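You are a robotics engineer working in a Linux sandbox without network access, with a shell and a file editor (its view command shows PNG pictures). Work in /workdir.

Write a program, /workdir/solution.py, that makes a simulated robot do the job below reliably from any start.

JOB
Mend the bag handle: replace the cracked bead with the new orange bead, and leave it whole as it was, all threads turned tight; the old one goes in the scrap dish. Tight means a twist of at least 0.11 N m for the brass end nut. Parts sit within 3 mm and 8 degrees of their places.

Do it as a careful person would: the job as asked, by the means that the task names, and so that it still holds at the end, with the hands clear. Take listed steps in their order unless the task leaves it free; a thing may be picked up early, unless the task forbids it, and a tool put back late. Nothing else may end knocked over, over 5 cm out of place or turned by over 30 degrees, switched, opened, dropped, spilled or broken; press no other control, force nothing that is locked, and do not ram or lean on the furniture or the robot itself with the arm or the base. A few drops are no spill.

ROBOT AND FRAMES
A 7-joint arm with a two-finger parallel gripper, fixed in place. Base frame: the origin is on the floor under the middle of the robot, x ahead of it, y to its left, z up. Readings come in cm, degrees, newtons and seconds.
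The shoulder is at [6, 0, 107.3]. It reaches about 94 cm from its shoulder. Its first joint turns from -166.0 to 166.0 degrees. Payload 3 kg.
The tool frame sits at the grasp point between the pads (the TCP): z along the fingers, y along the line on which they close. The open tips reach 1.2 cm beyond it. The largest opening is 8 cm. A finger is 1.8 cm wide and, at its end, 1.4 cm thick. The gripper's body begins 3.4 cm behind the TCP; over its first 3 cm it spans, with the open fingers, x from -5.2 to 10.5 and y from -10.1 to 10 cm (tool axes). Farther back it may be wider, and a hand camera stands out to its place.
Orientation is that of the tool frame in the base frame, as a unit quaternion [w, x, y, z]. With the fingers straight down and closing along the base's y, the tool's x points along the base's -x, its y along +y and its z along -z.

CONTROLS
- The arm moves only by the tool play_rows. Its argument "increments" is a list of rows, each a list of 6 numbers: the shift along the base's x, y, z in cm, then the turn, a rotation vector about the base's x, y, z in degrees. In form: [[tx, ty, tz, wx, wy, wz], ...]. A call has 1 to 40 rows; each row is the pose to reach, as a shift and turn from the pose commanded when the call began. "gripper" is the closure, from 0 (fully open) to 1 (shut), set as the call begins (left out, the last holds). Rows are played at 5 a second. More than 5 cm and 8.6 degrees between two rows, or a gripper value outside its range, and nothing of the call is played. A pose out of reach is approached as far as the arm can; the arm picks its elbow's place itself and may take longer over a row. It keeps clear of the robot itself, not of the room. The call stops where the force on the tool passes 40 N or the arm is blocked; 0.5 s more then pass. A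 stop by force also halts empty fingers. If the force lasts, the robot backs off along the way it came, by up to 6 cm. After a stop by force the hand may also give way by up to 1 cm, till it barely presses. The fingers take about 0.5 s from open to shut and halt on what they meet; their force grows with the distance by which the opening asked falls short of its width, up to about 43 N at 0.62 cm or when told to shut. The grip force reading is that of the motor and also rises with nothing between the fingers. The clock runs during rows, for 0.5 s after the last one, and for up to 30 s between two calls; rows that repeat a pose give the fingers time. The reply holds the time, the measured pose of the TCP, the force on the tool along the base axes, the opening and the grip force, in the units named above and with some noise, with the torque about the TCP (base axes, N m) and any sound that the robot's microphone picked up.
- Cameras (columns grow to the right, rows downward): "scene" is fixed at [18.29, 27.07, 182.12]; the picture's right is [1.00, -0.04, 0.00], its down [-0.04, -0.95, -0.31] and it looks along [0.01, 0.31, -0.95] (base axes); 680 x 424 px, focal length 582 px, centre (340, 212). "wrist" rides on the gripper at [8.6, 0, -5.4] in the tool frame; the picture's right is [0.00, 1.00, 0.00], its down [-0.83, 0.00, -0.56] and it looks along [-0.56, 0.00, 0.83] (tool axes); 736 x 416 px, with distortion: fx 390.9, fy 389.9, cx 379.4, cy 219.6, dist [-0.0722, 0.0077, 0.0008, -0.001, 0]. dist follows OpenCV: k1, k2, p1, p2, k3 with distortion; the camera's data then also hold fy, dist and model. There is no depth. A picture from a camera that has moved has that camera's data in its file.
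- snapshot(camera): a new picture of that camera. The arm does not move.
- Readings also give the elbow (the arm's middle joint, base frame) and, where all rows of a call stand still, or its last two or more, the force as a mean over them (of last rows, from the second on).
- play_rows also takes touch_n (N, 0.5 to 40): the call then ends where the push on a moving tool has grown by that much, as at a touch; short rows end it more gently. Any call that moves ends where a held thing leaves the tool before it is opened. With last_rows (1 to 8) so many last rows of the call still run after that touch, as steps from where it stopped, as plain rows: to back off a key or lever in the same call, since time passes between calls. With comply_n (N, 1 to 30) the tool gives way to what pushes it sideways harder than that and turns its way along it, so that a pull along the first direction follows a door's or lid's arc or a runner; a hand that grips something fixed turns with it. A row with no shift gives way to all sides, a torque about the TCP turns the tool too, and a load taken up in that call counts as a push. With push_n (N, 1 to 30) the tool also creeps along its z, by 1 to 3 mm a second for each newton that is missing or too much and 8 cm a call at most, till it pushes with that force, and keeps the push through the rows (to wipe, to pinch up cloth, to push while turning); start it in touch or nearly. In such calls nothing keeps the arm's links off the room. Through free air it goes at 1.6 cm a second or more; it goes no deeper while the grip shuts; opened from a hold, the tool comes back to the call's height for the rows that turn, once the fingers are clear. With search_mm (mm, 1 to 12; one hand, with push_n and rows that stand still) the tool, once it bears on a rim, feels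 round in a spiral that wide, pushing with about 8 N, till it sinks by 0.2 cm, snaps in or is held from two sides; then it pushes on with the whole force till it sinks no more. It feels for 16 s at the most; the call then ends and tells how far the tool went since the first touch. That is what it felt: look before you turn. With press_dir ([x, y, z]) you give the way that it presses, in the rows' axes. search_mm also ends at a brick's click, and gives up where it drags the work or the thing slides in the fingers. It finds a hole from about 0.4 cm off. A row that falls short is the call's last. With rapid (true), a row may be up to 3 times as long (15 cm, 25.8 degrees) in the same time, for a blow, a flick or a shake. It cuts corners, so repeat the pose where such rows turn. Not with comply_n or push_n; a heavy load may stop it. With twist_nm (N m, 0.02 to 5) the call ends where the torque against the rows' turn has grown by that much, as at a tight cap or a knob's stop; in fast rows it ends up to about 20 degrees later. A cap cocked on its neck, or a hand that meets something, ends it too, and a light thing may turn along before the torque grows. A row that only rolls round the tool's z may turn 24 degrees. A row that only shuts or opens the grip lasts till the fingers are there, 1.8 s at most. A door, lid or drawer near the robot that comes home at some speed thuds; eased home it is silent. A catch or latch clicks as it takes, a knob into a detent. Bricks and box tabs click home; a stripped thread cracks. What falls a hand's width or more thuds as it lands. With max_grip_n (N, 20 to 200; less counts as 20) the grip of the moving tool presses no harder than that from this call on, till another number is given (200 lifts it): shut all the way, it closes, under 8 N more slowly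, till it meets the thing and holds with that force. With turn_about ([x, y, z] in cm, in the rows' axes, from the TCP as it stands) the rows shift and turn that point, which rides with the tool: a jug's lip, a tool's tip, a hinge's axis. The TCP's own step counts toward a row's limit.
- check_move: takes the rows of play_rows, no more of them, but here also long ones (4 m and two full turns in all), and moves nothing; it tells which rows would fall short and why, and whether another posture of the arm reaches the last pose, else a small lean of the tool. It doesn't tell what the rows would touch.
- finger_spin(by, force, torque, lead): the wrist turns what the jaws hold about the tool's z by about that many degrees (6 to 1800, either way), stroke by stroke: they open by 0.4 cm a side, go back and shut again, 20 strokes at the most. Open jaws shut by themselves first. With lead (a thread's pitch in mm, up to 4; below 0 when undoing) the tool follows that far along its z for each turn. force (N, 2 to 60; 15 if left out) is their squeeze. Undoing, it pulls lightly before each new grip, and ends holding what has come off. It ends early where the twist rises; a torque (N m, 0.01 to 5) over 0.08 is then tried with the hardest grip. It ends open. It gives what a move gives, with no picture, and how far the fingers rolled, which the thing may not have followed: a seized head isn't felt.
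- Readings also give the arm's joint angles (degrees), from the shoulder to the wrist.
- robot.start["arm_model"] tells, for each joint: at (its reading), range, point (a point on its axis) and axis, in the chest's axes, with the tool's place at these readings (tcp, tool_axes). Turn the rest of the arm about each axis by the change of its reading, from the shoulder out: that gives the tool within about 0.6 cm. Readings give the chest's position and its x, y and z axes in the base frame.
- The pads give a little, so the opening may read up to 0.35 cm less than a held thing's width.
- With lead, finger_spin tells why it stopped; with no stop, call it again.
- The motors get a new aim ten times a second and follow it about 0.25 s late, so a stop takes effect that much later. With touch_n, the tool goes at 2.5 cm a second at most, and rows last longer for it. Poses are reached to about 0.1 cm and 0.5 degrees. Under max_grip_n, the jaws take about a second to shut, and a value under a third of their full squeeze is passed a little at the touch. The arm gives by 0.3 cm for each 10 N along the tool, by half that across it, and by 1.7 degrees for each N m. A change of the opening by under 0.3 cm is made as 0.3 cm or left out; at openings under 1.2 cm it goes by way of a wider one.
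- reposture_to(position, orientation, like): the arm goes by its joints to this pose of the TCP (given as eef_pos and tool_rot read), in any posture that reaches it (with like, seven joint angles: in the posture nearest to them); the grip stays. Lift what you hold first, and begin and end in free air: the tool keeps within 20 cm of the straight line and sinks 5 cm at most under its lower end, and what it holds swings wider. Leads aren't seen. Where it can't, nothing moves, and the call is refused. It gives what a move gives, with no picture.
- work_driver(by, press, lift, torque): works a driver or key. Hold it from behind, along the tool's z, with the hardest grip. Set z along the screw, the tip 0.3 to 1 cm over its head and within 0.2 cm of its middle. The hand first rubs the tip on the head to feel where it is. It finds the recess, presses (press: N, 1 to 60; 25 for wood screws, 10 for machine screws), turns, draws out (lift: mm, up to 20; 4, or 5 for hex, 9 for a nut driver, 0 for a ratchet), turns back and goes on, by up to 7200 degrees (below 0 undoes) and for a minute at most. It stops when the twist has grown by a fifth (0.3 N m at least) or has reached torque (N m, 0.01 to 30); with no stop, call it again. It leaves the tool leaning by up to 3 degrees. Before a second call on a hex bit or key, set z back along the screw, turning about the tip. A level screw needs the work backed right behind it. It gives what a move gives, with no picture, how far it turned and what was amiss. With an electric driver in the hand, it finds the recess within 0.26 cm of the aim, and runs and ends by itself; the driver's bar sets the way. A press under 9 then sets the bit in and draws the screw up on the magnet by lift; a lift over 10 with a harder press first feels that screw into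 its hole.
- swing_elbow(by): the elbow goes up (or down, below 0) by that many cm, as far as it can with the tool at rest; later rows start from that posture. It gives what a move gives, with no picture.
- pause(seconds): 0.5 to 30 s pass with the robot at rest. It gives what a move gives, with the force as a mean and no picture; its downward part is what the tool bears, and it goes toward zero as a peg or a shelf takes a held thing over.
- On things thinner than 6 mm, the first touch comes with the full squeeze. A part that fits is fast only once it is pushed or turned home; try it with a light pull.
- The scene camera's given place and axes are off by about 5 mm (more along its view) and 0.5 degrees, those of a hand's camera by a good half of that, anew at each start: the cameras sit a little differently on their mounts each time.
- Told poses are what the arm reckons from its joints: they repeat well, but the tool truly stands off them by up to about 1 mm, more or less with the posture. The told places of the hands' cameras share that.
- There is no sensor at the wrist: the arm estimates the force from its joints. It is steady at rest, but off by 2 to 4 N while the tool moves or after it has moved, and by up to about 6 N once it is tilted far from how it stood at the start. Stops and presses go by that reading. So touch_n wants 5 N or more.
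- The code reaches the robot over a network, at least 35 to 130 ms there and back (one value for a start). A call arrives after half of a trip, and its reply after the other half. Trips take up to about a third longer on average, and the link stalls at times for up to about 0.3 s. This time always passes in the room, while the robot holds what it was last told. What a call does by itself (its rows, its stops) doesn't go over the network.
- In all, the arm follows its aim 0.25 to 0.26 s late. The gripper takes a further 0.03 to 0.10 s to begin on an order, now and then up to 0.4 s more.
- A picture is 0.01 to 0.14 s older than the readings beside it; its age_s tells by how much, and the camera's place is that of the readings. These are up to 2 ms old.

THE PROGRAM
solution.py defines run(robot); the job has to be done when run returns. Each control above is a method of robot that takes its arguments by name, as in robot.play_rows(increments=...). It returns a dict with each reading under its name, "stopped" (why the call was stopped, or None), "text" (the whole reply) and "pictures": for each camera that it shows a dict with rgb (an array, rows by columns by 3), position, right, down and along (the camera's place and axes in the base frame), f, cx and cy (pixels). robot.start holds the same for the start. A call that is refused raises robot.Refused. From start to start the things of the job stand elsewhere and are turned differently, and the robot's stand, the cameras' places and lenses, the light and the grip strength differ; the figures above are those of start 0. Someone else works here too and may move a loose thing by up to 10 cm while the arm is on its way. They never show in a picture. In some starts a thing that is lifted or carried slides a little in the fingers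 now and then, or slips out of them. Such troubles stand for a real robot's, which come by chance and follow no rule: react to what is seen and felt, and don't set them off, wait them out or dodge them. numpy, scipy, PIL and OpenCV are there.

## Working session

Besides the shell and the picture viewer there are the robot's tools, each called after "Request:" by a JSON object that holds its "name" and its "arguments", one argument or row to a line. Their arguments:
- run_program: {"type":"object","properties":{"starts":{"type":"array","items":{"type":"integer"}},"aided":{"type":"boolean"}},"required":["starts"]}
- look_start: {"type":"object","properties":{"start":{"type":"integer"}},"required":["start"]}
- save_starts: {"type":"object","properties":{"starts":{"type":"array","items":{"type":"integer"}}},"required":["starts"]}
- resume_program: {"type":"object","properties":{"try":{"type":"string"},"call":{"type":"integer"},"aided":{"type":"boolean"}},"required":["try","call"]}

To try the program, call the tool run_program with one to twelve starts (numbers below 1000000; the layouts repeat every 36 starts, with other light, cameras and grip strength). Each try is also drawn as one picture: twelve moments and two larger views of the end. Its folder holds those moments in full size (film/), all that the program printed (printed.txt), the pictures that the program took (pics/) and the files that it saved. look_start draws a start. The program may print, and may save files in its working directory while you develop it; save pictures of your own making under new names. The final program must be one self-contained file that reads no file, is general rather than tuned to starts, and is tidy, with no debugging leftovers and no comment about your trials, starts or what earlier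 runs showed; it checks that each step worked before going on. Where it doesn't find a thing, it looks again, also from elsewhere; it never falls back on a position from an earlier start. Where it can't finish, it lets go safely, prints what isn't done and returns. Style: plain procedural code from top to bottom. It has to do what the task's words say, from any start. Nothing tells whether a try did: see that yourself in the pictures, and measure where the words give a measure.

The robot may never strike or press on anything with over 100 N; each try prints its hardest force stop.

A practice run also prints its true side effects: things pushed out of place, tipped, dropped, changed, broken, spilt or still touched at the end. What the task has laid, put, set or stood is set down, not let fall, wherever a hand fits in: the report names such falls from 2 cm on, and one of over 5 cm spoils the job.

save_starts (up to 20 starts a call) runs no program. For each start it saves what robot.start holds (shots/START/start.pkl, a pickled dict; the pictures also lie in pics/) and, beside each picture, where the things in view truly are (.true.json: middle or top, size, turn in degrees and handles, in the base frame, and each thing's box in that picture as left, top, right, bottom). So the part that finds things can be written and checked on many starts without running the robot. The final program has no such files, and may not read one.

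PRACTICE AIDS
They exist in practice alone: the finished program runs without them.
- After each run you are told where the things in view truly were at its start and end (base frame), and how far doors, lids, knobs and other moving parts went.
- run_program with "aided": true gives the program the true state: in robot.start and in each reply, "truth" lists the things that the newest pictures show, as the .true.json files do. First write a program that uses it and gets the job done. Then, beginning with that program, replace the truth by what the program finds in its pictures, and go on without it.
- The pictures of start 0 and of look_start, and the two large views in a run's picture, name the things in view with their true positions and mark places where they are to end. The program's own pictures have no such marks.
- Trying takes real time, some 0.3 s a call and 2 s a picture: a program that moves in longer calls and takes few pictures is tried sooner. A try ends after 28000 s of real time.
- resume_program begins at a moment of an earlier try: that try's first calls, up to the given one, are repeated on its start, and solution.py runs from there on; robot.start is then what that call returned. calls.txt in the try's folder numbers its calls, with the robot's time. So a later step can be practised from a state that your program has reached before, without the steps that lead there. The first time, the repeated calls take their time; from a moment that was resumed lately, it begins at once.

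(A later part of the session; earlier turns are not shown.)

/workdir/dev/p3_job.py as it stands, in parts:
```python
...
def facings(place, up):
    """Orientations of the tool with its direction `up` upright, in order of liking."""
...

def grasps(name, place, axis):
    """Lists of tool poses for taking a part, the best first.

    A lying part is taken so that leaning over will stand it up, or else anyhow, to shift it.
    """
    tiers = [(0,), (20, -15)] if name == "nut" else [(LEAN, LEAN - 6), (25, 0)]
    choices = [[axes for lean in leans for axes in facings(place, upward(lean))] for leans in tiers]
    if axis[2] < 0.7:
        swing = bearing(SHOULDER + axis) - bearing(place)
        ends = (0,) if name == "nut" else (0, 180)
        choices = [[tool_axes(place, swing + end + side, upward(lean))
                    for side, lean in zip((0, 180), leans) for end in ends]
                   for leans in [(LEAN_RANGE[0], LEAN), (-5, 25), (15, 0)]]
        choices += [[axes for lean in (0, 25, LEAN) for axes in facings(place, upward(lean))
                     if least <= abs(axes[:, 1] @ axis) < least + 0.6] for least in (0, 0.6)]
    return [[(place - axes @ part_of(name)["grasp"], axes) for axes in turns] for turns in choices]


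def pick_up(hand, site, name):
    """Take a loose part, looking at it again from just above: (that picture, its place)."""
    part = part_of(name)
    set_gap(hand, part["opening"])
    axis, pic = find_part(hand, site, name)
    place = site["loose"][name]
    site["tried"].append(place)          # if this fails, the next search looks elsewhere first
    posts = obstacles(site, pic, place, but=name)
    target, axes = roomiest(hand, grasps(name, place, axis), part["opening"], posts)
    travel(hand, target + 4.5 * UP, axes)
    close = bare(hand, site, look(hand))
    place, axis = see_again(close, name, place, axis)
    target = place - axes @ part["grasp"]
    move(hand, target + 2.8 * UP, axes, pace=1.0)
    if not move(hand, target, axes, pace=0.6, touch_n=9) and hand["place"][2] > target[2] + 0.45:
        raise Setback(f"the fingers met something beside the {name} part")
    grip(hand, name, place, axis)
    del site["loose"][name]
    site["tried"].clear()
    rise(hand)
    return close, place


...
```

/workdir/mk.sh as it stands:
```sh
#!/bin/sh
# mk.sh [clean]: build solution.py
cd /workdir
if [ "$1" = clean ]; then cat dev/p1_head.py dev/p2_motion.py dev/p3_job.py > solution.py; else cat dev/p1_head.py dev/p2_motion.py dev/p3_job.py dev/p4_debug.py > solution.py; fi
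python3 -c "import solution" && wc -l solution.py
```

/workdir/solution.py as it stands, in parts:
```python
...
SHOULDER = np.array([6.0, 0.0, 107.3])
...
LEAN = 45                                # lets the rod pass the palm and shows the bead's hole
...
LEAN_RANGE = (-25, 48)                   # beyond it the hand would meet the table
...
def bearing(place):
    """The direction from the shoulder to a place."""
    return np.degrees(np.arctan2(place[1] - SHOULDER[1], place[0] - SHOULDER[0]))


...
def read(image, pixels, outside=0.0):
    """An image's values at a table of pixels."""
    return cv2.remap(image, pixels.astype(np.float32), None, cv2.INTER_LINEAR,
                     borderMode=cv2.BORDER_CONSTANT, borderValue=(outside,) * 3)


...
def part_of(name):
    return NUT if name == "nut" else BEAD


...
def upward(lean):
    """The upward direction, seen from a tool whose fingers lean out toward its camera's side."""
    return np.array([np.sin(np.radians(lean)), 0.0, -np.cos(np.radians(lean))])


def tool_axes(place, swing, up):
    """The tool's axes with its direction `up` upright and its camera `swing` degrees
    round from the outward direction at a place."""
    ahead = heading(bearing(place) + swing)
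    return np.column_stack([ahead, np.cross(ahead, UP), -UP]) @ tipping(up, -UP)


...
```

Request:
{"name": "run_program", "arguments": {
  "starts": [70,106,57,67,103,42,46,54],
  "aided": true
}}

```text
start 70: the program ran to its end; ended at 467 s after 167 calls; force stops 0; side effects: none; picture: runs/039_start70/film.png
truly, at the start (base frame, cm): cream bead middle [45.5, 60.0, 78.3], turned 0.0 degrees; green bead middle [45.5, 60.0, 80.5], turned 0.0 degrees; orange bead middle [13.0, 53.5, 75.6], turned 0.0 degrees; green bead middle [45.5, 60.0, 84.9], turned 0.0 degrees; cream bead middle [45.5, 60.0, 87.1], turned 0.0 degrees; handle rod middle [45.5, 60.0, 81.7], turned 0.0 degrees; brass end nut middle [45.5, 60.0, 89.8], turned 0.0 degrees; cracked bead middle [45.5, 60.0, 82.7], turned 0.0 degrees; scrap dish top [35.3, 55.0, 74.5], turned -16.0 degrees; bead tray middle [17.5, 52.5, 74.5], turned 0.0 degrees; scrap dish middle [35.3, 55.0, 75.3], turned -16.0 degrees
truly, at the end (base frame, cm): cream bead middle [45.5, 60.0, 78.3], turned 0.0 degrees; green bead middle [45.5, 60.0, 80.5], turned 0.0 degrees; orange bead middle [13.0, 53.5, 75.6], turned 0.0 degrees; green bead middle [40.2, 58.1, 77.7], turned 4.0 degrees; cream bead middle [17.6, 55.0, 75.6], turned 21.0 degrees; handle rod middle [45.5, 60.0, 81.7], turned 0.0 degrees; brass end nut middle [22.3, 54.8, 76.1], turned -24.0 degrees; cracked bead middle [45.5, 60.0, 82.7], turned 0.0 degrees; scrap dish top [35.3, 55.0, 74.5], turned -16.0 degrees; scrap dish middle [35.3, 55.0, 75.3], turned -16.0 degrees; bead tray middle [17.5, 52.5, 74.5], turned 0.0 degrees; repair slip middle [54.5, 83.0, 74.0], turned 7.0 degrees; bag handle leaflet middle [15.7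, 87.7, 87.3], turned -4.0 degrees; clutch bag middle [51.4, 95.6, 81.6], turned -12.0 degrees
FAULT green park find_box; #74 Setback in taking the green bead off: the part slipped out of the fingers.
#83 Setback in taking the green bead off: the green part is no longer where it was.
#96 Setback in taking the green bead off: the green part was not found.
#103 Setback in taking the green bead off: the green part is no longer where it was.
#116 Setback in taking the green bead off: the green part was not found.
#123 Setback in taking the green bead off: the green part is no longer where it was.
#136 Setback in taking the green bead off: the green part was not found.
#143 Setback in taking the green bead off: the green part is no longer where it was.
#156 Setback in taking the green bead off: the green part was not found.
#163 Setback in taking the green bead off: the green part is no longer where it was.
Not done: taking the green bead off, scrapping the cracked bead, threading the orange bead, threading the green bead, threading the cream bead, screwing the nut tight, checking the scrap dish.

start 106: the program ran to its end; ended at 428 s after 274 calls; force stops 0; side effects: none; picture: runs/039_start106/film.png
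truly, at the start (base frame, cm): cream bead middle [45.5, 60.0, 78.3], turned 0.0 degrees; green bead middle [45.5, 60.0, 80.5], turned 0.0 degrees; orange bead middle [13.0, 53.5, 75.6], turned 0.0 degrees; green bead middle [45.5, 60.0, 84.9], turned 0.0 degrees; cream bead middle [45.5, 60.0, 87.1], turned 0.0 degrees; handle rod middle [45.5, 60.0, 81.7], turned 0.0 degrees; brass end nut middle [45.5, 60.0, 89.8], turned 0.0 degrees; cracked bead middle [45.5, 60.0, 82.7], turned 0.0 degrees; scrap dish top [35.3, 55.0, 74.5], turned -16.0 degrees; scrap dish middle [35.3, 55.0, 75.3], turned -16.0 degrees; bead tray middle [17.5, 52.5, 74.5], turned 0.0 degrees
truly, at the end (base frame, cm): cream bead middle [45.5, 60.0, 78.3], turned 0.0 degrees; green bead middle [45.5, 60.0, 80.5], turned 0.0 degrees; orange bead middle [13.0, 53.5, 75.6], turned 0.0 degrees; green bead middle [51.8, 70.7, 75.2], turned 77.0 degrees; cream bead middle [17.5, 54.9, 75.6], turned 23.0 degrees; handle rod middle [45.5, 60.0, 81.7], turned 0.0 degrees; brass end nut middle [22.3, 55.1, 76.1], turned 156.0 degrees; cracked bead middle [45.5, 60.0, 82.7], turned 0.0 degrees; scrap dish top [35.3, 54.9, 74.5], turned -17.0 degrees; scrap dish middle [35.3, 54.9, 75.3], turned -17.0 degrees; repair slip middle [54.5, 83.0, 74.0], turned 7.0 degrees; bead tray middle [17.5, 52.5, 74.5], turned 0.0 degrees; clutch bag middle [51.4, 95.6, 81.6], turned -12.0 degrees; bag handle leaflet middle [15.7, 87.7, 87.3], turned -4.0 degrees
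FAULT green park find_box; #74 Setback in taking the green bead off: the part slipped out of the fingers.
#108 Setback in taking the green bead off: the hand cannot get to the place.
#120 Setback in taking the green bead off: the green part was not found.
#148 Setback in taking the green bead off: the hand cannot get to the place.
#160 Setback in taking the green bead off: the green part was not found.
#188 Setback in taking the green bead off: the hand cannot get to the place.
#200 Setback in taking the green bead off: the green part was not found.
#228 Setback in taking the green bead off: the hand cannot get to the place.
#240 Setback in taking the green bead off: the green part was not found.
#271 Setback in taking the green bead off: the hand cannot get to the place.
Not done: taking the green bead off, scrapping the cracked bead, threading the orange bead, threading the green bead, threading the cream bead, screwing the nut tight, checking the scrap dish.

start 57: the program ran to its end; ended at 653 s after 247 calls; force stops 0; side effects: handle bead old was dropped, not set down; picture: runs/039_start57/film.png
truly, at the start (base frame, cm): cream bead middle [35.5, 65.0, 78.3], turned 0.0 degrees; green bead middle [35.5, 65.0, 80.5], turned 0.0 degrees; orange bead middle [3.0, 58.5, 75.6], turned 0.0 degrees; green bead middle [35.5, 65.0, 84.9], turned 0.0 degrees; cream bead middle [35.5, 65.0, 87.1], turned 0.0 degrees; handle rod middle [35.5, 65.0, 81.7], turned 0.0 degrees; brass end nut middle [35.5, 65.0, 89.8], turned 0.0 degrees; cracked bead middle [35.5, 65.0, 82.7], turned 0.0 degrees; scrap dish top [21.4, 72.0, 74.5], turned -169.0 degrees; bead tray middle [7.5, 57.5, 74.5], turned 0.0 degrees
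truly, at the end (base frame, cm): cream bead middle [35.5, 65.0, 78.3], turned 0.0 degrees; green bead middle [35.5, 65.0, 80.5], turned 0.0 degrees; orange bead middle [3.0, 58.5, 75.6], turned 0.0 degrees; green bead middle [7.6, 55.1, 75.6], turned 33.0 degrees; cream bead middle [7.4, 59.9, 75.6], turned 22.0 degrees; handle rod middle [35.5, 65.0, 81.7], turned 0.0 degrees; brass end nut middle [12.3, 55.2, 76.1], turned -164.0 degrees; scrap dish top [21.4, 72.0, 74.5], turned -169.0 degrees; bead tray middle [7.5, 57.5, 74.5], turned 0.0 degrees
FAULT cracked scrap find_box; #91 Setback in scrapping the cracked bead: the part slipped out of the fingers.
#105 Setback in scrapping the cracked bead: the cracked part was not found.
#122 Setback in scrapping the cracked bead: the cracked part was not found.
#139 Setback in scrapping the cracked bead: the cracked part was not found.
#156 Setback in scrapping the cracked bead: the cracked part was not found.
#173 Setback in scrapping the cracked bead: the cracked part was not found.
#190 Setback in scrapping the cracked bead: the cracked part was not found.
#207 Setback in scrapping the cracked bead: the cracked part was not found.
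#224 Setback in scrapping the cracked bead: the cracked part was not found.
#241 Setback in scrapping the cracked bead: the cracked part was not found.
Not done: scrapping the cracked bead, threading the orange bead, threading the green bead, threading the cream bead, screwing the nut tight, checking the scrap dish.

start 67: the program ran to its end; ended at 731 s after 226 calls; force stops 0; side effects: none; picture: runs/039_start67/film.png
truly, at the start (base frame, cm): cream bead middle [50.5, 60.0, 78.3], turned 0.0 degrees; green bead middle [50.5, 60.0, 80.5], turned 0.0 degrees; orange bead middle [18.0, 53.5, 75.6], turned 0.0 degrees; green bead middle [50.5, 60.0, 84.9], turned 0.0 degrees; cream bead middle [50.5, 60.0, 87.1], turned 0.0 degrees; handle rod middle [50.5, 60.0, 81.7], turned 0.0 degrees; brass end nut middle [50.5, 60.0, 89.8], turned 0.0 degrees; cracked bead middle [50.5, 60.0, 82.7], turned 0.0 degrees; scrap dish top [17.5, 67.5, 74.5], turned 0.0 degrees; bead tray middle [22.5, 52.5, 74.5], turned 0.0 degrees; scrap dish middle [17.5, 67.5, 75.3], turned 0.0 degrees; bag handle leaflet middle [8.7, 92.5, 87.3], turned 1.0 degrees
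truly, at the end (base frame, cm): cream bead middle [50.5, 60.0, 78.3], turned 0.0 degrees; green bead middle [50.5, 60.0, 80.5], turned 0.0 degrees; orange bead middle [50.5, 60.0, 82.7], turned -20.0 degrees; green bead middle [50.5, 60.0, 84.9], turned 0.0 degrees; cream bead middle [50.5, 60.0, 87.1], turned 25.0 degrees; brass end nut middle [50.5, 60.0, 89.8], turned -175.0 degrees; cracked bead middle [17.2, 67.4, 75.6], turned -1.0 degrees; scrap dish top [17.6, 67.5, 74.5], turned 0.0 degrees; scrap dish middle [17.6, 67.5, 75.3], turned 0.0 degrees; bead tray middle [22.5, 52.5, 74.5], turned 0.0 degrees; bag handle leaflet middle [8.7, 92.5, 87.3], turned 1.0 degrees
FAULT nut park find_box; #40 Setback in taking the nut off: the part slipped out of the fingers.
The handle is mended, its nut is tight and the cracked bead is in the scrap dish.

start 103: the program ran to its end; ended at 730 s after 225 calls; force stops 0; side effects: none; picture: runs/039_start103/film.png
truly, at the start (base frame, cm): cream bead middle [50.5, 60.0, 78.3], turned 0.0 degrees; green bead middle [50.5, 60.0, 80.5], turned 0.0 degrees; orange bead middle [18.0, 53.5, 75.6], turned 0.0 degrees; green bead middle [50.5, 60.0, 84.9], turned 0.0 degrees; cream bead middle [50.5, 60.0, 87.1], turned 0.0 degrees; brass end nut middle [50.5, 60.0, 89.8], turned 0.0 degrees; cracked bead middle [50.5, 60.0, 82.7], turned 0.0 degrees; scrap dish top [17.5, 67.5, 74.5], turned 0.0 degrees
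truly, at the end (base frame, cm): cream bead middle [50.5, 60.0, 78.3], turned 1.0 degrees; green bead middle [50.5, 60.0, 80.5], turned 0.0 degrees; orange bead middle [50.5, 60.0, 82.7], turned -19.0 degrees; green bead middle [50.5, 60.0, 84.9], turned -20.0 degrees; cream bead middle [50.5, 60.0, 87.1], turned -19.0 degrees; brass end nut middle [50.5, 60.0, 89.8], turned 7.0 degrees; cracked bead middle [17.2, 67.4, 75.6], turned 44.0 degrees; scrap dish top [17.5, 67.5, 74.5], turned 0.0 degrees; scrap dish middle [17.5, 67.5, 75.3], turned 0.0 degrees; bead tray middle [22.5, 52.5, 74.5], turned 0.0 degrees; bag handle leaflet middle [8.7, 92.5, 87.3], turned 1.0 degrees
FAULT nut pick_up; #183 Setback in screwing the nut tight: the part slipped out of the fingers.
The handle is mended, its nut is tight and the cracked bead is in the scrap dish.

start 42: the program ran to its end; ended at 752 s after 220 calls; force stops 0; side effects: none; picture: runs/039_start42/film.png
truly, at the start (base frame, cm): cream bead middle [35.5, 65.0, 78.3], turned 0.0 degrees; green bead middle [35.5, 65.0, 80.5], turned 0.0 degrees; orange bead middle [3.0, 58.5, 75.6], turned 0.0 degrees; green bead middle [35.5, 65.0, 84.9], turned 0.0 degrees; cream bead middle [35.5, 65.0, 87.1], turned 0.0 degrees; handle rod middle [35.5, 65.0, 81.7], turned 0.0 degrees; brass end nut middle [35.5, 65.0, 89.8], turned 0.0 degrees; cracked bead middle [35.5, 65.0, 82.7], turned 0.0 degrees; scrap dish top [2.5, 72.5, 74.5], turned 0.0 degrees; bead tray middle [7.5, 57.5, 74.5], turned 0.0 degrees
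truly, at the end (base frame, cm): cream bead middle [35.5, 65.0, 78.3], turned 0.0 degrees; green bead middle [35.5, 65.0, 80.5], turned 0.0 degrees; orange bead middle [35.5, 65.0, 82.7], turned -27.0 degrees; green bead middle [35.5, 65.0, 84.9], turned -6.0 degrees; cream bead middle [35.5, 65.0, 87.1], turned 95.0 degrees; handle rod middle [35.5, 65.0, 81.7], turned 0.0 degrees; brass end nut middle [35.5, 65.0, 89.8], turned 4.0 degrees; cracked bead middle [2.2, 72.4, 75.6], turned 29.0 degrees; scrap dish top [2.5, 72.5, 74.5], turned 0.0 degrees; scrap dish middle [2.5, 72.5, 75.3], turned 0.0 degrees; bead tray middle [7.5, 57.5, 74.5], turned 0.0 degrees; bag handle leaflet middle [-4.4, 94.5, 87.3], turned 6.0 degrees
FAULT cream park set_down; #59 Setback in taking the cream bead off: the part slipped out of the fingers.
The handle is mended, its nut is tight and the cracked bead is in the scrap dish.

start 46: the program ran to its end; ended at 726 s after 227 calls; force stops 0; side effects: none; picture: runs/039_start46/film.png
truly, at the start (base frame, cm): cream bead middle [35.5, 65.0, 78.3], turned 0.0 degrees; green bead middle [35.5, 65.0, 80.5], turned 0.0 degrees; orange bead middle [3.0, 58.5, 75.6], turned 0.0 degrees; green bead middle [35.5, 65.0, 84.9], turned 0.0 degrees; cream bead middle [35.5, 65.0, 87.1], turned 0.0 degrees; handle rod middle [35.5, 65.0, 81.7], turned 0.0 degrees; brass end nut middle [35.5, 65.0, 89.8], turned 0.0 degrees; cracked bead middle [35.5, 65.0, 82.7], turned 0.0 degrees; scrap dish top [2.5, 72.5, 74.5], turned 0.0 degrees
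truly, at the end (base frame, cm): cream bead middle [35.5, 65.0, 78.3], turned 0.0 degrees; green bead middle [35.5, 65.0, 80.5], turned 0.0 degrees; orange bead middle [35.5, 65.0, 82.7], turned -28.0 degrees; green bead middle [35.5, 65.0, 84.9], turned 7.0 degrees; cream bead middle [35.5, 65.0, 87.1], turned 14.0 degrees; handle rod middle [35.5, 65.0, 81.7], turned 0.0 degrees; brass end nut middle [35.5, 65.0, 89.8], turned 160.0 degrees; cracked bead middle [2.3, 72.6, 75.6], turned -2.0 degrees; scrap dish top [2.5, 72.5, 74.5], turned 0.0 degrees; scrap dish middle [2.5, 72.5, 75.3], turned 0.0 degrees; bead tray middle [7.5, 57.5, 74.5], turned 0.0 degrees; bag handle leaflet middle [2.7, 101.7, 87.3], turned 4.0 degrees
FAULT green pick_up; #134 Setback in threading the green bead: the part slipped out of the fingers.
#143 Setback in threading the green bead: the green part is no longer where it was.
The handle is mended, its nut is tight and the cracked bead is in the scrap dish.

start 54: the program ran to its end; ended at 734 s after 217 calls; force stops 0; side effects: none; picture: runs/039_start54/film.png
truly, at the start (base frame, cm): cream bead middle [35.5, 60.0, 78.3], turned 0.0 degrees; green bead middle [35.5, 60.0, 80.5], turned 0.0 degrees; orange bead middle [3.0, 53.5, 75.6], turned 0.0 degrees; green bead middle [35.5, 60.0, 84.9], turned 0.0 degrees; cream bead middle [35.5, 60.0, 87.1], turned 0.0 degrees; handle rod middle [35.5, 60.0, 81.7], turned 0.0 degrees; brass end nut middle [35.5, 60.0, 89.8], turned 0.0 degrees; cracked bead middle [35.5, 60.0, 82.7], turned 0.0 degrees; scrap dish top [2.5, 67.5, 74.5], turned 0.0 degrees
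truly, at the end (base frame, cm): cream bead middle [35.5, 60.0, 78.3], turned -1.0 degrees; green bead middle [35.5, 60.0, 80.5], turned -1.0 degrees; orange bead middle [35.5, 60.0, 82.7], turned -32.0 degrees; green bead middle [35.5, 60.0, 84.9], turned -7.0 degrees; cream bead middle [35.5, 60.0, 87.1], turned -1.0 degrees; handle rod middle [35.5, 60.0, 81.7], turned 0.0 degrees; brass end nut middle [35.5, 60.0, 89.8], turned -176.0 degrees; cracked bead middle [2.5, 67.6, 75.6], turned -1.0 degrees; scrap dish top [2.5, 67.5, 74.5], turned 0.0 degrees; scrap dish middle [2.5, 67.5, 75.3], turned 0.0 degrees; bead tray middle [7.5, 52.5, 74.5], turned 0.0 degrees; bag handle leaflet middle [2.0, 96.6, 87.3], turned 6.0 degrees
FAULT orange pick_up; #112 Setback in threading the orange bead: the part slipped out of the fingers.
The handle is mended, its nut is tight and the cracked bead is in the scrap dish.
```

```bash
cd /workdir && awk '/#77 /{p=1} /#109 /{p=0} p' runs/039_start106/log.txt | grep -E "check|play_r|swing|resting" | cut -c1-150 | head -44; grep -E "#(9[0-9]|10[0-5]) snap" runs/039_start57/log.txt | sed -E 's/(orang|green|cream|brass)\[[^ ]* ?//g'
```

```text
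    #77 play_r 2 {'gripper': 0.575} t301 [42.23 59.64 92.63] F [ 0.8 -2.3 -0.2] gap 3.43 0N q [ 62  30   2 105 -70  40 -69]  
      #78 play_r 5  t302 [31.9  56.94 94.61] F [1.5 1.5 0.2] gap 3.43 0N q [ 67  18   5 119 -71  43 -63]  
      = resting_pose green [51.97 70.66 75.5 ] -> [[51.85 70.73 75.28], [ 1.   -0.09  0.02], 0.79]
      #80 play_r 7  t305 [44.   68.33 94.6 ] F [ 0.1 -1.6  0.2] gap 3.43 0N q [ 61  40   4  88 -65  37 -85]  
      = resting_pose green [51.85 70.73 75.5 ] -> [[51.87 70.75 75.28], [ 0.99 -0.12  0.03], 0.71]
    #82 check would fall short: row 2, 3 (row 2: the arm is stretched; short by 3.8 cm and 30.0 degrees;
    #83 check would fall short: row 2, 3, 4, 5 (row 2: the arm is stretched; short by 1.5 cm and 32.0 de
    #84 check would fall short: row 2, 3 (row 2: the arm is stretched; short by 2.5 cm and 14.0 degrees;
    #85 check would fall short: row 2, 3, 4, 5 (row 2: the arm is stretched; short by 1.7 cm and 39.0 de
    #86 check would fall short: row 2, 3, 4, 5 (row 2: the arm is stretched; short by 2.0 cm and 47.0 de
    #87 check would fall short: row 2, 3 (row 2: the arm is stretched; short by 2.1 cm and 12.0 degrees;
    #88 check would fall short: row 2, 3, 4, 5 (row 2: the arm is stretched; short by 2.3 cm and 54.0 de
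    #89 check would fall short: row 2, 3, 4, 5 (row 2: the arm is stretched; short by 1.0 cm and 20.0 de
    #90 check would fall short: row 2, 3, 4, 5 (row 2: the arm is stretched; short by 2.0 cm and 49.0 de
    #91 check would fall short: row 2, 3 (row 2: the arm is stretched; short by 2.7 cm and 20.0 degrees;
    #92 check would fall short: row 2, 3, 4, 5, 6 (row 2: the arm is stretched; short by 0.8 cm and 22.0
    #93 check would fall short: row 2, 3 (row 2: the arm is stretched; short by 2.1 cm and 11.0 degrees;
    #94 check would fall short: row 2, 3 (row 2: the arm is stretched; short by 1.9 cm and 11.0 degrees;
    #95 check would fall short: row 2, 3 (row 2: the arm is stretched; short by 2.9 cm and 22.0 degrees;
    #96 check would fall short: row 1, 2 (row 1: the arm is stretched; short by 0.8 cm and 3.0 degrees; 
    #97 check would fall short: row 2, 3, 4 (row 2: the arm is stretched; short by 1.4 cm and 19.0 degre
    #98 check would fall short: row 2, 3 (row 2: the arm is stretched; short by 4.2 cm and 43.0 degrees;
    #99 check would fall short: row 2, 3, 4, 5, 6 (row 2: the arm is stretched; short by 1.7 cm and 52.0
    #100 check would fall short: row 2, 3 (row 2: the arm is stretched; short by 4.5 cm and 48.0 degrees;
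    #101 check would fall short: row 2, 3 (row 2: the arm is stretched; short by 4.6 cm and 48.0 degrees;
    #102 check would fall short: row 2, 3, 4 (row 2: the arm is stretched; short by 2.8 cm and 48.0 degre
    #103 check would fall short: row 2, 3, 4, 5, 6 (row 2: the arm is stretched; short by 0.6 cm and 13.0
    #104 check would fall short: row 2, 3, 4, 5 (row 2: the arm is stretched; short by 2.2 cm and 54.0 de
    #105 check would fall short: row 2 (row 2: the arm is stretched; short by 10.4 cm and 0.0 degrees; no
    #106 check would fall short: row 2 (row 2: the arm is stretched; short by 8.4 cm and 0.0 degrees; no 
    #107 check would fall short: row 1, 2 (row 1: the arm is stretched; short by 1.0 cm and 4.0 degrees; 
    #108 check would fall short: row 2 (row 2: the arm is stretched; short by 1.1 cm and 0.0 degrees; no 
    #93 snap wrist crack[-30.5,90.6,75.2]/90/95.0
      #96 snap wrist crack[-30.5,90.6,75.2]/90/95.0
      #98 snap wrist crack[-30.5,90.6,75.2]/90/95.0
      #100 snap wrist crack[-30.5,90.6,75.2]/90/95.0
      #102 snap wrist crack[-30.5,90.6,75.2]/90/95.0
      #105 snap wrist crack[-30.5,90.6,75.2]/90/95.0
```

```bash
cd /workdir && python3 - <<'E'
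s=open('dev/p3_job.py').read()
old=s[s.index('def grasps'):s.index('def pick_up')]
new='''def grasps(name, place, axis):
    """Lists of tool poses for taking a part, the best first.

    A lying part is taken so that leaning over will stand it up; where there is no
    room for that, it is taken askew, only to be shifted to the tray.
    """
    if axis[2] > 0.7:
        tiers = [(0,), (20, -15)] if name == "nut" else [(LEAN, LEAN - 6), (25, 0)]
        choices = [[axes for lean in leans for axes in facings(place, upward(lean))]
                   for leans in tiers]
    else:
        swing = bearing(SHOULDER + axis) - bearing(place)
        ends = (0,) if name == "nut" else (0, 180)
        choices = [[tool_axes(place, swing + end + side, upward(lean))
                    for side, lean in zip((0, 180), leans) for end in ends]
                   for leans in [(LEAN_RANGE[0], LEAN), (-5, 25), (15, 0)]]
        askew = [axes for lean in (0, 25, LEAN) for axes in facings(place, upward(lean))]
        choices += [[axes] for axes in sorted(askew, key=lambda axes: abs(axes[:, 1] @ axis))]
    return [[(place - axes @ part_of(name)["grasp"], axes) for axes in turns] for turns in choices]


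'''
s=s.replace(old,new)
open('dev/p3_job.py','w').write(s)
E
./mk.sh clean && awk 'length>100' solution.py; python3 -m pyflakes solution.py 2>/dev/null; grep -n -i -E "debug|fault|truth|pickle|open\(|start [0-9]|run [0-9]" solution.py; cp solution.py dev/clean_b.py; sed -n '/^def resting_pose/,/^def take_stock/p' solution.py
```

```text
1351 solution.py
def resting_pose(site, pic, name, spot):
    """How a part near a spot stands or lies: (place, axis, how well that fits)."""
    part, (floor, colour) = part_of(name), ground(site, spot)
    standing = measure_part(pic, part["shape"], at_height(spot, floor + part["height"] / 2), UP,
                            (1, 0.02, 0.1), (0.3, 0.6))
    spot, ways = at_height(spot, floor + part["radius"]), rings([(1, 0)], 24)
    if part is BEAD:
        if shows_hole(pic, standing[0]):
            return standing
        return max((measure_lying(pic, part, spot, way) for way in ways[:12:2]),
                   key=lambda pose: pose[2])
    upright = match_silhouette(pic, colour, standing[0], [(part["shape"], UP)])[2]
    place, axis, flat = match_silhouette(
        pic, colour, spot, [(shape, way) for way in ways for shape in lying_shapes(part, way)])
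    lying = measure_lying(pic, part, place, axis, ())
    if standing[2] + upright > lying[2] + flat + 0.08:
        return standing
    return *lying[:2], (lying[2] + flat) / 2


def see_part(site, pic, name, middle, reach):
    """Note where a picture shows a loose part, if it does, and give its axis.

    A part lies on plain ground, unlike its drawings in the leaflet.
    """
    taken = [place for other, place in site["loose"].items() if other != name] + site["tried"]
    around = rings([(2.4, 0), (3.2, 0)])[None]
    spots = [spot for spot in spot_parts(pic, name, middle, reach)
             if all(apart(spot, place) > 1.5 for place in taken)
             and is_plain(site, pic, at_height(spot, TABLE_Z) + around).mean() > 0.8]
    for spot in spots[:4]:
        place, axis, share = resting_pose(site, pic, name, spot)
        if (share > 0.3 and is_green(pic, place)) if name == "green" else share > 0.5:
            site["loose"][name] = place
            return axis
    return None


def see_again(pic, name, place, axis):
    """Measure a loose part from close by: (place, axis)."""
    part, scatter = part_of(name), (0.3, 0.6)
    if axis[2] > 0.7:
        place, axis, share = measure_part(pic, part["shape"], place, axis, (1, 0.02, 0.1), scatter)
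    else:
        place, axis, share = measure_lying(pic, part, place, axis, scatter)
    if share < 0.35 or not spot_parts(pic, name, place, 1.8):
        raise Setback(f"the {name} part is no longer where it was")
    return place, axis


def take_stock(site, pic, middle):
```

Request:
{"name": "run_program", "arguments": {
  "starts": [120,121,122,123,124,125,126,127,128,129,130,131]
}}

```text
start 120: the program ran to its end; ended at 683 s after 202 calls; force stops 0; side effects: none; picture: runs/040_start120/film.png
truly, at the start (base frame, cm): cream bead middle [40.5, 65.0, 78.3], turned 0.0 degrees; green bead middle [40.5, 65.0, 80.5], turned 0.0 degrees; orange bead middle [8.0, 58.5, 75.6], turned 0.0 degrees; green bead middle [40.5, 65.0, 84.9], turned 0.0 degrees; cream bead middle [40.5, 65.0, 87.1], turned 0.0 degrees; brass end nut middle [40.5, 65.0, 89.8], turned 0.0 degrees; cracked bead middle [40.5, 65.0, 82.7], turned 0.0 degrees; scrap dish top [32.2, 73.5, 74.5], turned 75.0 degrees
truly, at the end (base frame, cm): cream bead middle [40.5, 65.0, 78.3], turned 0.0 degrees; green bead middle [40.5, 65.0, 80.5], turned 0.0 degrees; orange bead middle [40.5, 65.0, 82.7], turned -26.0 degrees; green bead middle [40.5, 65.0, 84.9], turned -2.0 degrees; cream bead middle [40.5, 65.0, 87.1], turned -11.0 degrees; handle rod middle [40.5, 65.0, 81.7], turned 0.0 degrees; brass end nut middle [40.5, 65.0, 89.8], turned 0.0 degrees; cracked bead middle [32.2, 73.7, 75.6], turned -26.0 degrees; scrap dish top [32.2, 73.5, 74.5], turned 75.0 degrees; scrap dish middle [32.2, 73.5, 75.3], turned 75.0 degrees; bead tray middle [12.5, 57.5, 74.5], turned 0.0 degrees; repair slip middle [49.5, 88.0, 74.0], turned 7.0 degrees; bag handle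 leaflet middle [3.5, 101.2, 87.3], turned 1.0 degrees; clutch bag middle [46.4, 100.6, 81.6], turned -12.0 degrees
The handle is mended, its nut is tight and the cracked bead is in the scrap dish.

start 121: the program ran to its end; ended at 694 s after 202 calls; force stops 0; side effects: none; picture: runs/040_start121/film.png
truly, at the start (base frame, cm): cream bead middle [45.5, 60.0, 78.3], turned 0.0 degrees; green bead middle [45.5, 60.0, 80.5], turned 0.0 degrees; orange bead middle [13.0, 53.5, 75.6], turned 0.0 degrees; green bead middle [45.5, 60.0, 84.9], turned 0.0 degrees; cream bead middle [45.5, 60.0, 87.1], turned 0.0 degrees; brass end nut middle [45.5, 60.0, 89.8], turned 0.0 degrees; cracked bead middle [45.5, 60.0, 82.7], turned 0.0 degrees; scrap dish top [12.5, 67.5, 74.5], turned 0.0 degrees
truly, at the end (base frame, cm): cream bead middle [45.5, 60.0, 78.3], turned 0.0 degrees; green bead middle [45.5, 60.0, 80.5], turned 0.0 degrees; orange bead middle [45.5, 60.0, 82.7], turned -9.0 degrees; green bead middle [45.5, 60.0, 84.9], turned -15.0 degrees; cream bead middle [45.5, 60.0, 87.1], turned 0.0 degrees; handle rod middle [45.5, 60.0, 81.7], turned 0.0 degrees; brass end nut middle [45.5, 60.0, 89.8], turned -175.0 degrees; cracked bead middle [12.4, 67.4, 75.6], turned 12.0 degrees; scrap dish top [12.5, 67.5, 74.5], turned 0.0 degrees; scrap dish middle [12.5, 67.5, 75.3], turned 0.0 degrees; bead tray middle [17.5, 52.5, 74.5], turned 0.0 degrees; bag handle leaflet middle [11.9, 88.4, 87.3], turned 9.0 degrees
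The handle is mended, its nut is tight and the cracked bead is in the scrap dish.

start 122: the program ran to its end; ended at 706 s after 222 calls; force stops 0; side effects: none; picture: runs/040_start122/film.png
truly, at the start (base frame, cm): cream bead middle [35.5, 65.0, 78.3], turned 0.0 degrees; green bead middle [35.5, 65.0, 80.5], turned 0.0 degrees; green bead middle [35.5, 65.0, 84.9], turned 0.0 degrees; cream bead middle [35.5, 65.0, 87.1], turned 0.0 degrees; handle rod middle [35.5, 65.0, 81.7], turned 0.0 degrees; brass end nut middle [35.5, 65.0, 89.8], turned 0.0 degrees; cracked bead middle [35.5, 65.0, 82.7], turned 0.0 degrees; bead tray middle [7.5, 57.5, 74.5], turned 0.0 degrees
truly, at the end (base frame, cm): cream bead middle [35.5, 65.0, 78.3], turned 0.0 degrees; green bead middle [35.5, 65.0, 80.5], turned 0.0 degrees; orange bead middle [35.5, 65.0, 82.7], turned -28.0 degrees; green bead middle [35.5, 65.0, 84.9], turned 99.0 degrees; cream bead middle [35.5, 65.0, 87.1], turned -8.0 degrees; handle rod middle [35.5, 65.0, 81.7], turned 0.0 degrees; brass end nut middle [35.5, 65.0, 89.8], turned -178.0 degrees; cracked bead middle [2.3, 72.4, 75.6], turned 22.0 degrees; scrap dish top [2.5, 72.5, 74.5], turned 0.0 degrees; scrap dish middle [2.5, 72.5, 75.3], turned 0.0 degrees; bag handle leaflet middle [-1.0, 89.8, 87.3], turned -3.0 degrees; bead tray middle [7.5, 57.5, 74.5], turned 0.0 degrees
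Setback in screwing the nut tight: the nut part needs a new grip.
The handle is mended, its nut is tight and the cracked bead is in the scrap dish.

start 123: the program ran to its end; ended at 542 s after 228 calls; force stops 0; side effects: handle end is still touched; picture: runs/040_start123/film.png
truly, at the start (base frame, cm): cream bead middle [45.5, 60.0, 78.3], turned 0.0 degrees; green bead middle [45.5, 60.0, 80.5], turned 0.0 degrees; orange bead middle [13.0, 53.5, 75.6], turned 0.0 degrees; green bead middle [45.5, 60.0, 84.9], turned 0.0 degrees; cream bead middle [45.5, 60.0, 87.1], turned 0.0 degrees; handle rod middle [45.5, 60.0, 81.7], turned 0.0 degrees; brass end nut middle [45.5, 60.0, 89.8], turned 0.0 degrees; cracked bead middle [45.5, 60.0, 82.7], turned 0.0 degrees; scrap dish top [36.2, 48.7, 74.5], turned 63.0 degrees; bead tray middle [17.5, 52.5, 74.5], turned 0.0 degrees; scrap dish middle [36.2, 48.7, 75.3], turned 63.0 degrees
truly, at the end (base frame, cm): cream bead middle [45.5, 60.0, 78.3], turned 0.0 degrees; green bead middle [45.5, 60.0, 80.5], turned 0.0 degrees; orange bead middle [45.5, 60.0, 82.7], turned -15.0 degrees; green bead middle [45.5, 60.0, 84.9], turned 0.0 degrees; cream bead middle [45.5, 60.0, 87.1], turned 0.0 degrees; handle rod middle [45.5, 60.0, 81.7], turned 0.0 degrees; brass end nut middle [22.4, 52.0, 104.1], turned -167.0 degrees; cracked bead middle [36.1, 48.8, 75.6], turned -28.0 degrees; scrap dish top [36.2, 48.7, 74.5], turned 63.0 degrees; bead tray middle [17.5, 52.5, 74.5], turned 0.0 degrees; scrap dish middle [36.2, 48.7, 75.3], turned 63.0 degrees; bag handle leaflet middle [12.8, 90.1, 87.3], turned -2.0 degrees
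Setback in screwing the nut tight: the part slipped out of the fingers.
Setback in screwing the nut tight: the nut part needs a new grip.
Setback in screwing the nut tight: it found no way there; nothing moved.
Setback in screwing the nut tight: it found no way there; nothing moved.
Setback in screwing the nut tight: it found no way there; nothing moved.
Setback in screwing the nut tight: it found no way there; nothing moved.
Setback in screwing the nut tight: it found no way there; nothing moved.
Setback in screwing the nut tight: it found no way there; nothing moved.
Setback in screwing the nut tight: it found no way there; nothing moved.
Setback in screwing the nut tight: it found no way there; nothing moved.
Setback in clearing up: it found no way there; nothing moved.
Setback in clearing up: it found no way there; nothing moved.
Setback in clearing up: it found no way there; nothing moved.
Setback in clearing up: it found no way there; nothing moved.
Setback in clearing up: it found no way there; nothing moved.
Setback in clearing up: it found no way there; nothing moved.
Not done: screwing the nut tight, checking the scrap dish.

start 124: the program ran to its end; ended at 669 s after 200 calls; force stops 0; side effects: none; picture: runs/040_start124/film.png
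truly, at the start (base frame, cm): cream bead middle [40.5, 65.0, 78.3], turned 0.0 degrees; green bead middle [40.5, 65.0, 80.5], turned 0.0 degrees; orange bead middle [8.0, 58.5, 75.6], turned 0.0 degrees; green bead middle [40.5, 65.0, 84.9], turned 0.0 degrees; cream bead middle [40.5, 65.0, 87.1], turned 0.0 degrees; brass end nut middle [40.5, 65.0, 89.8], turned 0.0 degrees; cracked bead middle [40.5, 65.0, 82.7], turned 0.0 degrees; scrap dish top [7.5, 72.5, 74.5], turned 0.0 degrees
truly, at the end (base frame, cm): cream bead middle [40.5, 65.0, 78.3], turned -1.0 degrees; green bead middle [40.5, 65.0, 80.5], turned -1.0 degrees; orange bead middle [40.5, 65.0, 82.7], turned -26.0 degrees; green bead middle [40.5, 65.0, 84.9], turned -9.0 degrees; cream bead middle [40.5, 65.0, 87.1], turned -13.0 degrees; handle rod middle [40.5, 65.0, 81.7], turned 0.0 degrees; brass end nut middle [40.5, 65.0, 89.8], turned -176.0 degrees; cracked bead middle [7.3, 72.5, 75.6], turned -13.0 degrees; scrap dish top [7.5, 72.5, 74.5], turned 0.0 degrees; scrap dish middle [7.5, 72.5, 75.3], turned 0.0 degrees; bead tray middle [12.5, 57.5, 74.5], turned 0.0 degrees; bag handle leaflet middle [9.0, 95.7, 87.3], turned -16.0 degrees
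The handle is mended, its nut is tight and the cracked bead is in the scrap dish.

start 125: the program ran to its end; ended at 675 s after 200 calls; force stops 0; side effects: none; picture: runs/040_start125/film.png
truly, at the start (base frame, cm): cream bead middle [40.5, 65.0, 78.3], turned 0.0 degrees; green bead middle [40.5, 65.0, 80.5], turned 0.0 degrees; orange bead middle [8.0, 58.5, 75.6], turned 0.0 degrees; green bead middle [40.5, 65.0, 84.9], turned 0.0 degrees; cream bead middle [40.5, 65.0, 87.1], turned 0.0 degrees; handle rod middle [40.5, 65.0, 81.7], turned 0.0 degrees; brass end nut middle [40.5, 65.0, 89.8], turned 0.0 degrees; cracked bead middle [40.5, 65.0, 82.7], turned 0.0 degrees; scrap dish top [7.5, 72.5, 74.5], turned 0.0 degrees; bead tray middle [12.5, 57.5, 74.5], turned 0.0 degrees
truly, at the end (base frame, cm): cream bead middle [40.5, 65.0, 78.3], turned 0.0 degrees; green bead middle [40.5, 65.0, 80.5], turned 0.0 degrees; orange bead middle [40.5, 65.0, 82.7], turned -25.0 degrees; green bead middle [40.5, 65.0, 84.9], turned -1.0 degrees; cream bead middle [40.5, 65.0, 87.1], turned -1.0 degrees; handle rod middle [40.5, 65.0, 81.7], turned 0.0 degrees; brass end nut middle [40.5, 65.0, 89.8], turned 179.0 degrees; cracked bead middle [7.4, 72.6, 75.6], turned -2.0 degrees; scrap dish top [7.5, 72.5, 74.5], turned 0.0 degrees; scrap dish middle [7.5, 72.5, 75.3], turned 0.0 degrees; bead tray middle [12.5, 57.5, 74.5], turned 0.0 degrees; bag handle leaflet middle [-4.1, 93.5, 87.3], turned 3.0 degrees
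The handle is mended, its nut is tight and the cracked bead is in the scrap dish.

start 126: the program ran to its end; ended at 672 s after 203 calls; force stops 0; side effects: none; picture: runs/040_start126/film.png
truly, at the start (base frame, cm): cream bead middle [35.5, 60.0, 78.3], turned 0.0 degrees; green bead middle [35.5, 60.0, 80.5], turned 0.0 degrees; orange bead middle [3.0, 53.5, 75.6], turned 0.0 degrees; green bead middle [35.5, 60.0, 84.9], turned 0.0 degrees; cream bead middle [35.5, 60.0, 87.1], turned 0.0 degrees; brass end nut middle [35.5, 60.0, 89.8], turned 0.0 degrees; cracked bead middle [35.5, 60.0, 82.7], turned 0.0 degrees; scrap dish top [2.5, 67.5, 74.5], turned 0.0 degrees
truly, at the end (base frame, cm): cream bead middle [35.5, 60.0, 78.3], turned 0.0 degrees; green bead middle [35.5, 60.0, 80.5], turned -1.0 degrees; orange bead middle [35.5, 60.0, 82.7], turned -30.0 degrees; green bead middle [35.5, 60.0, 84.9], turned -3.0 degrees; cream bead middle [35.5, 60.0, 87.1], turned -8.0 degrees; handle rod middle [35.5, 60.0, 81.7], turned 0.0 degrees; brass end nut middle [35.5, 60.0, 89.8], turned 167.0 degrees; cracked bead middle [2.4, 67.5, 75.6], turned 0.0 degrees; scrap dish top [2.5, 67.4, 74.5], turned 0.0 degrees; scrap dish middle [2.5, 67.4, 75.3], turned 0.0 degrees; bead tray middle [7.5, 52.5, 74.5], turned 0.0 degrees; bag handle leaflet middle [2.0, 96.6, 87.3], turned 6.0 degrees
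The handle is mended, its nut is tight and the cracked bead is in the scrap dish.

start 127: the program ran to its end; ended at 718 s after 232 calls; force stops 0; side effects: none; picture: runs/040_start127/film.png
truly, at the start (base frame, cm): cream bead middle [50.5, 65.0, 78.3], turned 0.0 degrees; green bead middle [50.5, 65.0, 80.5], turned 0.0 degrees; orange bead middle [18.0, 58.5, 75.6], turned 0.0 degrees; green bead middle [50.5, 65.0, 84.9], turned 0.0 degrees; cream bead middle [50.5, 65.0, 87.1], turned 0.0 degrees; handle rod middle [50.5, 65.0, 81.7], turned 0.0 degrees; brass end nut middle [50.5, 65.0, 89.8], turned 0.0 degrees; cracked bead middle [50.5, 65.0, 82.7], turned 0.0 degrees; scrap dish top [43.1, 73.3, 74.5], turned 174.0 degrees; bead tray middle [22.5, 57.5, 74.5], turned 0.0 degrees
truly, at the end (base frame, cm): cream bead middle [50.5, 65.0, 78.3], turned 0.0 degrees; green bead middle [50.5, 65.0, 80.5], turned 0.0 degrees; orange bead middle [50.5, 65.0, 82.7], turned -8.0 degrees; green bead middle [50.5, 65.0, 84.9], turned -6.0 degrees; cream bead middle [50.5, 65.0, 87.1], turned -7.0 degrees; handle rod middle [50.5, 65.0, 81.7], turned 0.0 degrees; brass end nut middle [50.5, 65.0, 89.8], turned -176.0 degrees; cracked bead middle [42.9, 73.4, 75.6], turned 2.0 degrees; scrap dish top [43.1, 73.3, 74.5], turned 174.0 degrees; scrap dish middle [43.1, 73.3, 75.3], turned 174.0 degrees; bead tray middle [22.5, 57.5, 74.5], turned 0.0 degrees; bag handle leaflet middle [12.9, 92.9, 87.3], turned -1.0 degrees; repair slip middle [59.5, 88.0, 74.0], turned 7.0 degrees; clutch bag middle [56.4, 100.6, 81.6], turned -12.0 degrees
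The handle is mended, its nut is tight and the cracked bead is in the scrap dish.

start 128: the program ran to its end; ended at 683 s after 202 calls; force stops 0; side effects: none; picture: runs/040_start128/film.png
truly, at the start (base frame, cm): cream bead middle [40.5, 55.0, 78.3], turned 0.0 degrees; green bead middle [40.5, 55.0, 80.5], turned 0.0 degrees; orange bead middle [8.0, 48.5, 75.6], turned 0.0 degrees; green bead middle [40.5, 55.0, 84.9], turned 0.0 degrees; cream bead middle [40.5, 55.0, 87.1], turned 0.0 degrees; handle rod middle [40.5, 55.0, 81.7], turned 0.0 degrees; brass end nut middle [40.5, 55.0, 89.8], turned 0.0 degrees; cracked bead middle [40.5, 55.0, 82.7], turned 0.0 degrees; scrap dish top [7.5, 62.5, 74.5], turned 0.0 degrees; bead tray middle [12.5, 47.5, 74.5], turned 0.0 degrees
truly, at the end (base frame, cm): cream bead middle [40.5, 55.0, 78.3], turned 0.0 degrees; green bead middle [40.5, 55.0, 80.5], turned 0.0 degrees; handle rod middle [40.5, 55.0, 81.7], turned 0.0 degrees; cracked bead middle [7.4, 62.6, 75.6], turned 1.0 degrees; scrap dish top [7.5, 62.5, 74.5], turned 0.0 degrees; scrap dish middle [7.5, 62.5, 75.3], turned 0.0 degrees; bead tray middle [12.5, 47.5, 74.5], turned 0.0 degrees; bag handle leaflet middle [6.9, 87.5, 87.3], turned -13.0 degrees
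The handle is mended, its nut is tight and the cracked bead is in the scrap dish.

start 129: the program ran to its end; ended at 676 s after 200 calls; force stops 0; side effects: none; picture: runs/040_start129/film.png
truly, at the start (base frame, cm): cream bead middle [35.5, 65.0, 78.3], turned 0.0 degrees; green bead middle [35.5, 65.0, 80.5], turned 0.0 degrees; orange bead middle [3.0, 58.5, 75.6], turned 0.0 degrees; green bead middle [35.5, 65.0, 84.9], turned 0.0 degrees; cream bead middle [35.5, 65.0, 87.1], turned 0.0 degrees; handle rod middle [35.5, 65.0, 81.7], turned 0.0 degrees; brass end nut middle [35.5, 65.0, 89.8], turned 0.0 degrees; cracked bead middle [35.5, 65.0, 82.7], turned 0.0 degrees; scrap dish top [21.4, 72.0, 74.5], turned -169.0 degrees; bead tray middle [7.5, 57.5, 74.5], turned 0.0 degrees; scrap dish middle [21.4, 72.0, 75.3], turned -169.0 degrees
truly, at the end (base frame, cm): cream bead middle [35.5, 65.0, 78.3], turned 0.0 degrees; green bead middle [35.5, 65.0, 80.5], turned 0.0 degrees; orange bead middle [35.5, 65.0, 82.7], turned -27.0 degrees; green bead middle [35.5, 65.0, 84.9], turned -6.0 degrees; cream bead middle [35.5, 65.0, 87.1], turned 6.0 degrees; handle rod middle [35.5, 65.0, 81.7], turned 0.0 degrees; brass end nut middle [35.5, 65.0, 89.8], turned 179.0 degrees; cracked bead middle [21.3, 71.8, 75.6], turned 22.0 degrees; scrap dish top [21.4, 72.0, 74.5], turned -169.0 degrees; scrap dish middle [21.4, 72.0, 75.3], turned -169.0 degrees; bead tray middle [7.5, 57.5, 74.5], turned 0.0 degrees; bag handle leaflet middle [-8.1, 95.1, 87.3], turned -17.0 degrees; repair slip middle [44.5, 88.0, 74.0], turned 7.0 degrees
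The handle is mended, its nut is tight and the cracked bead is in the scrap dish.

start 130: the program ran to its end; ended at 694 s after 217 calls; force stops 0; side effects: none; picture: runs/040_start130/film.png
truly, at the start (base frame, cm): cream bead middle [40.5, 70.0, 78.3], turned 0.0 degrees; green bead middle [40.5, 70.0, 80.5], turned 0.0 degrees; orange bead middle [8.0, 63.5, 75.6], turned 0.0 degrees; green bead middle [40.5, 70.0, 84.9], turned 0.0 degrees; cream bead middle [40.5, 70.0, 87.1], turned 0.0 degrees; handle rod middle [40.5, 70.0, 81.7], turned 0.0 degrees; brass end nut middle [40.5, 70.0, 89.8], turned 0.0 degrees; cracked bead middle [40.5, 70.0, 82.7], turned 0.0 degrees; scrap dish top [29.4, 63.8, 74.5], turned 99.0 degrees; bead tray middle [12.5, 62.5, 74.5], turned 0.0 degrees
truly, at the end (base frame, cm): cream bead middle [40.5, 70.0, 78.3], turned 0.0 degrees; green bead middle [40.5, 70.0, 80.5], turned 0.0 degrees; orange bead middle [40.4, 70.0, 82.7], turned -15.0 degrees; green bead middle [40.4, 70.0, 84.9], turned 1.0 degrees; cream bead middle [40.4, 70.0, 87.1], turned 1.0 degrees; handle rod middle [40.5, 70.0, 81.7], turned 0.0 degrees; brass end nut middle [40.5, 70.0, 89.8], turned -174.0 degrees; cracked bead middle [29.4, 63.8, 75.6], turned -3.0 degrees; scrap dish top [29.4, 63.8, 74.5], turned 99.0 degrees; scrap dish middle [29.4, 63.8, 75.3], turned 99.0 degrees; bead tray middle [12.5, 62.5, 74.5], turned 0.0 degrees; bag handle leaflet middle [6.7, 97.0, 87.3], turned -17.0 degrees
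The handle is mended, its nut is tight and the cracked bead is in the scrap dish.

start 131: the program ran to its end; ended at 782 s after 260 calls; force stops 0; side effects: none; picture: runs/040_start131/film.png
truly, at the start (base frame, cm): cream bead middle [45.5, 65.0, 78.3], turned 0.0 degrees; green bead middle [45.5, 65.0, 80.5], turned 0.0 degrees; orange bead middle [13.0, 58.5, 75.6], turned 0.0 degrees; green bead middle [45.5, 65.0, 84.9], turned 0.0 degrees; cream bead middle [45.5, 65.0, 87.1], turned 0.0 degrees; handle rod middle [45.5, 65.0, 81.7], turned 0.0 degrees; brass end nut middle [45.5, 65.0, 89.8], turned 0.0 degrees; cracked bead middle [45.5, 65.0, 82.7], turned 0.0 degrees; scrap dish top [36.1, 58.3, 74.5], turned 22.0 degrees
truly, at the end (base frame, cm): cream bead middle [45.5, 65.0, 78.3], turned 0.0 degrees; green bead middle [45.5, 65.0, 80.5], turned 0.0 degrees; orange bead middle [45.5, 65.0, 82.7], turned -23.0 degrees; green bead middle [45.5, 65.0, 84.9], turned 105.0 degrees; cream bead middle [45.5, 65.0, 87.1], turned -13.0 degrees; handle rod middle [45.5, 65.0, 81.7], turned 0.0 degrees; brass end nut middle [45.5, 65.0, 89.8], turned -170.0 degrees; cracked bead middle [35.9, 58.4, 75.6], turned -76.0 degrees; scrap dish top [36.1, 58.3, 74.5], turned 22.0 degrees; scrap dish middle [36.1, 58.3, 75.3], turned 22.0 degrees; bead tray middle [17.7, 57.5, 74.5], turned -1.0 degrees; bag handle leaflet middle [4.9, 89.1, 87.3], turned 12.0 degrees
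Setback in scrapping the cracked bead: the part slipped out of the fingers.
Setback in screwing the nut tight: the part slipped out of the fingers.
Setback in screwing the nut tight: the nut part needs a new grip.
The handle is mended, its nut is tight and the cracked bead is in the scrap dish.
```

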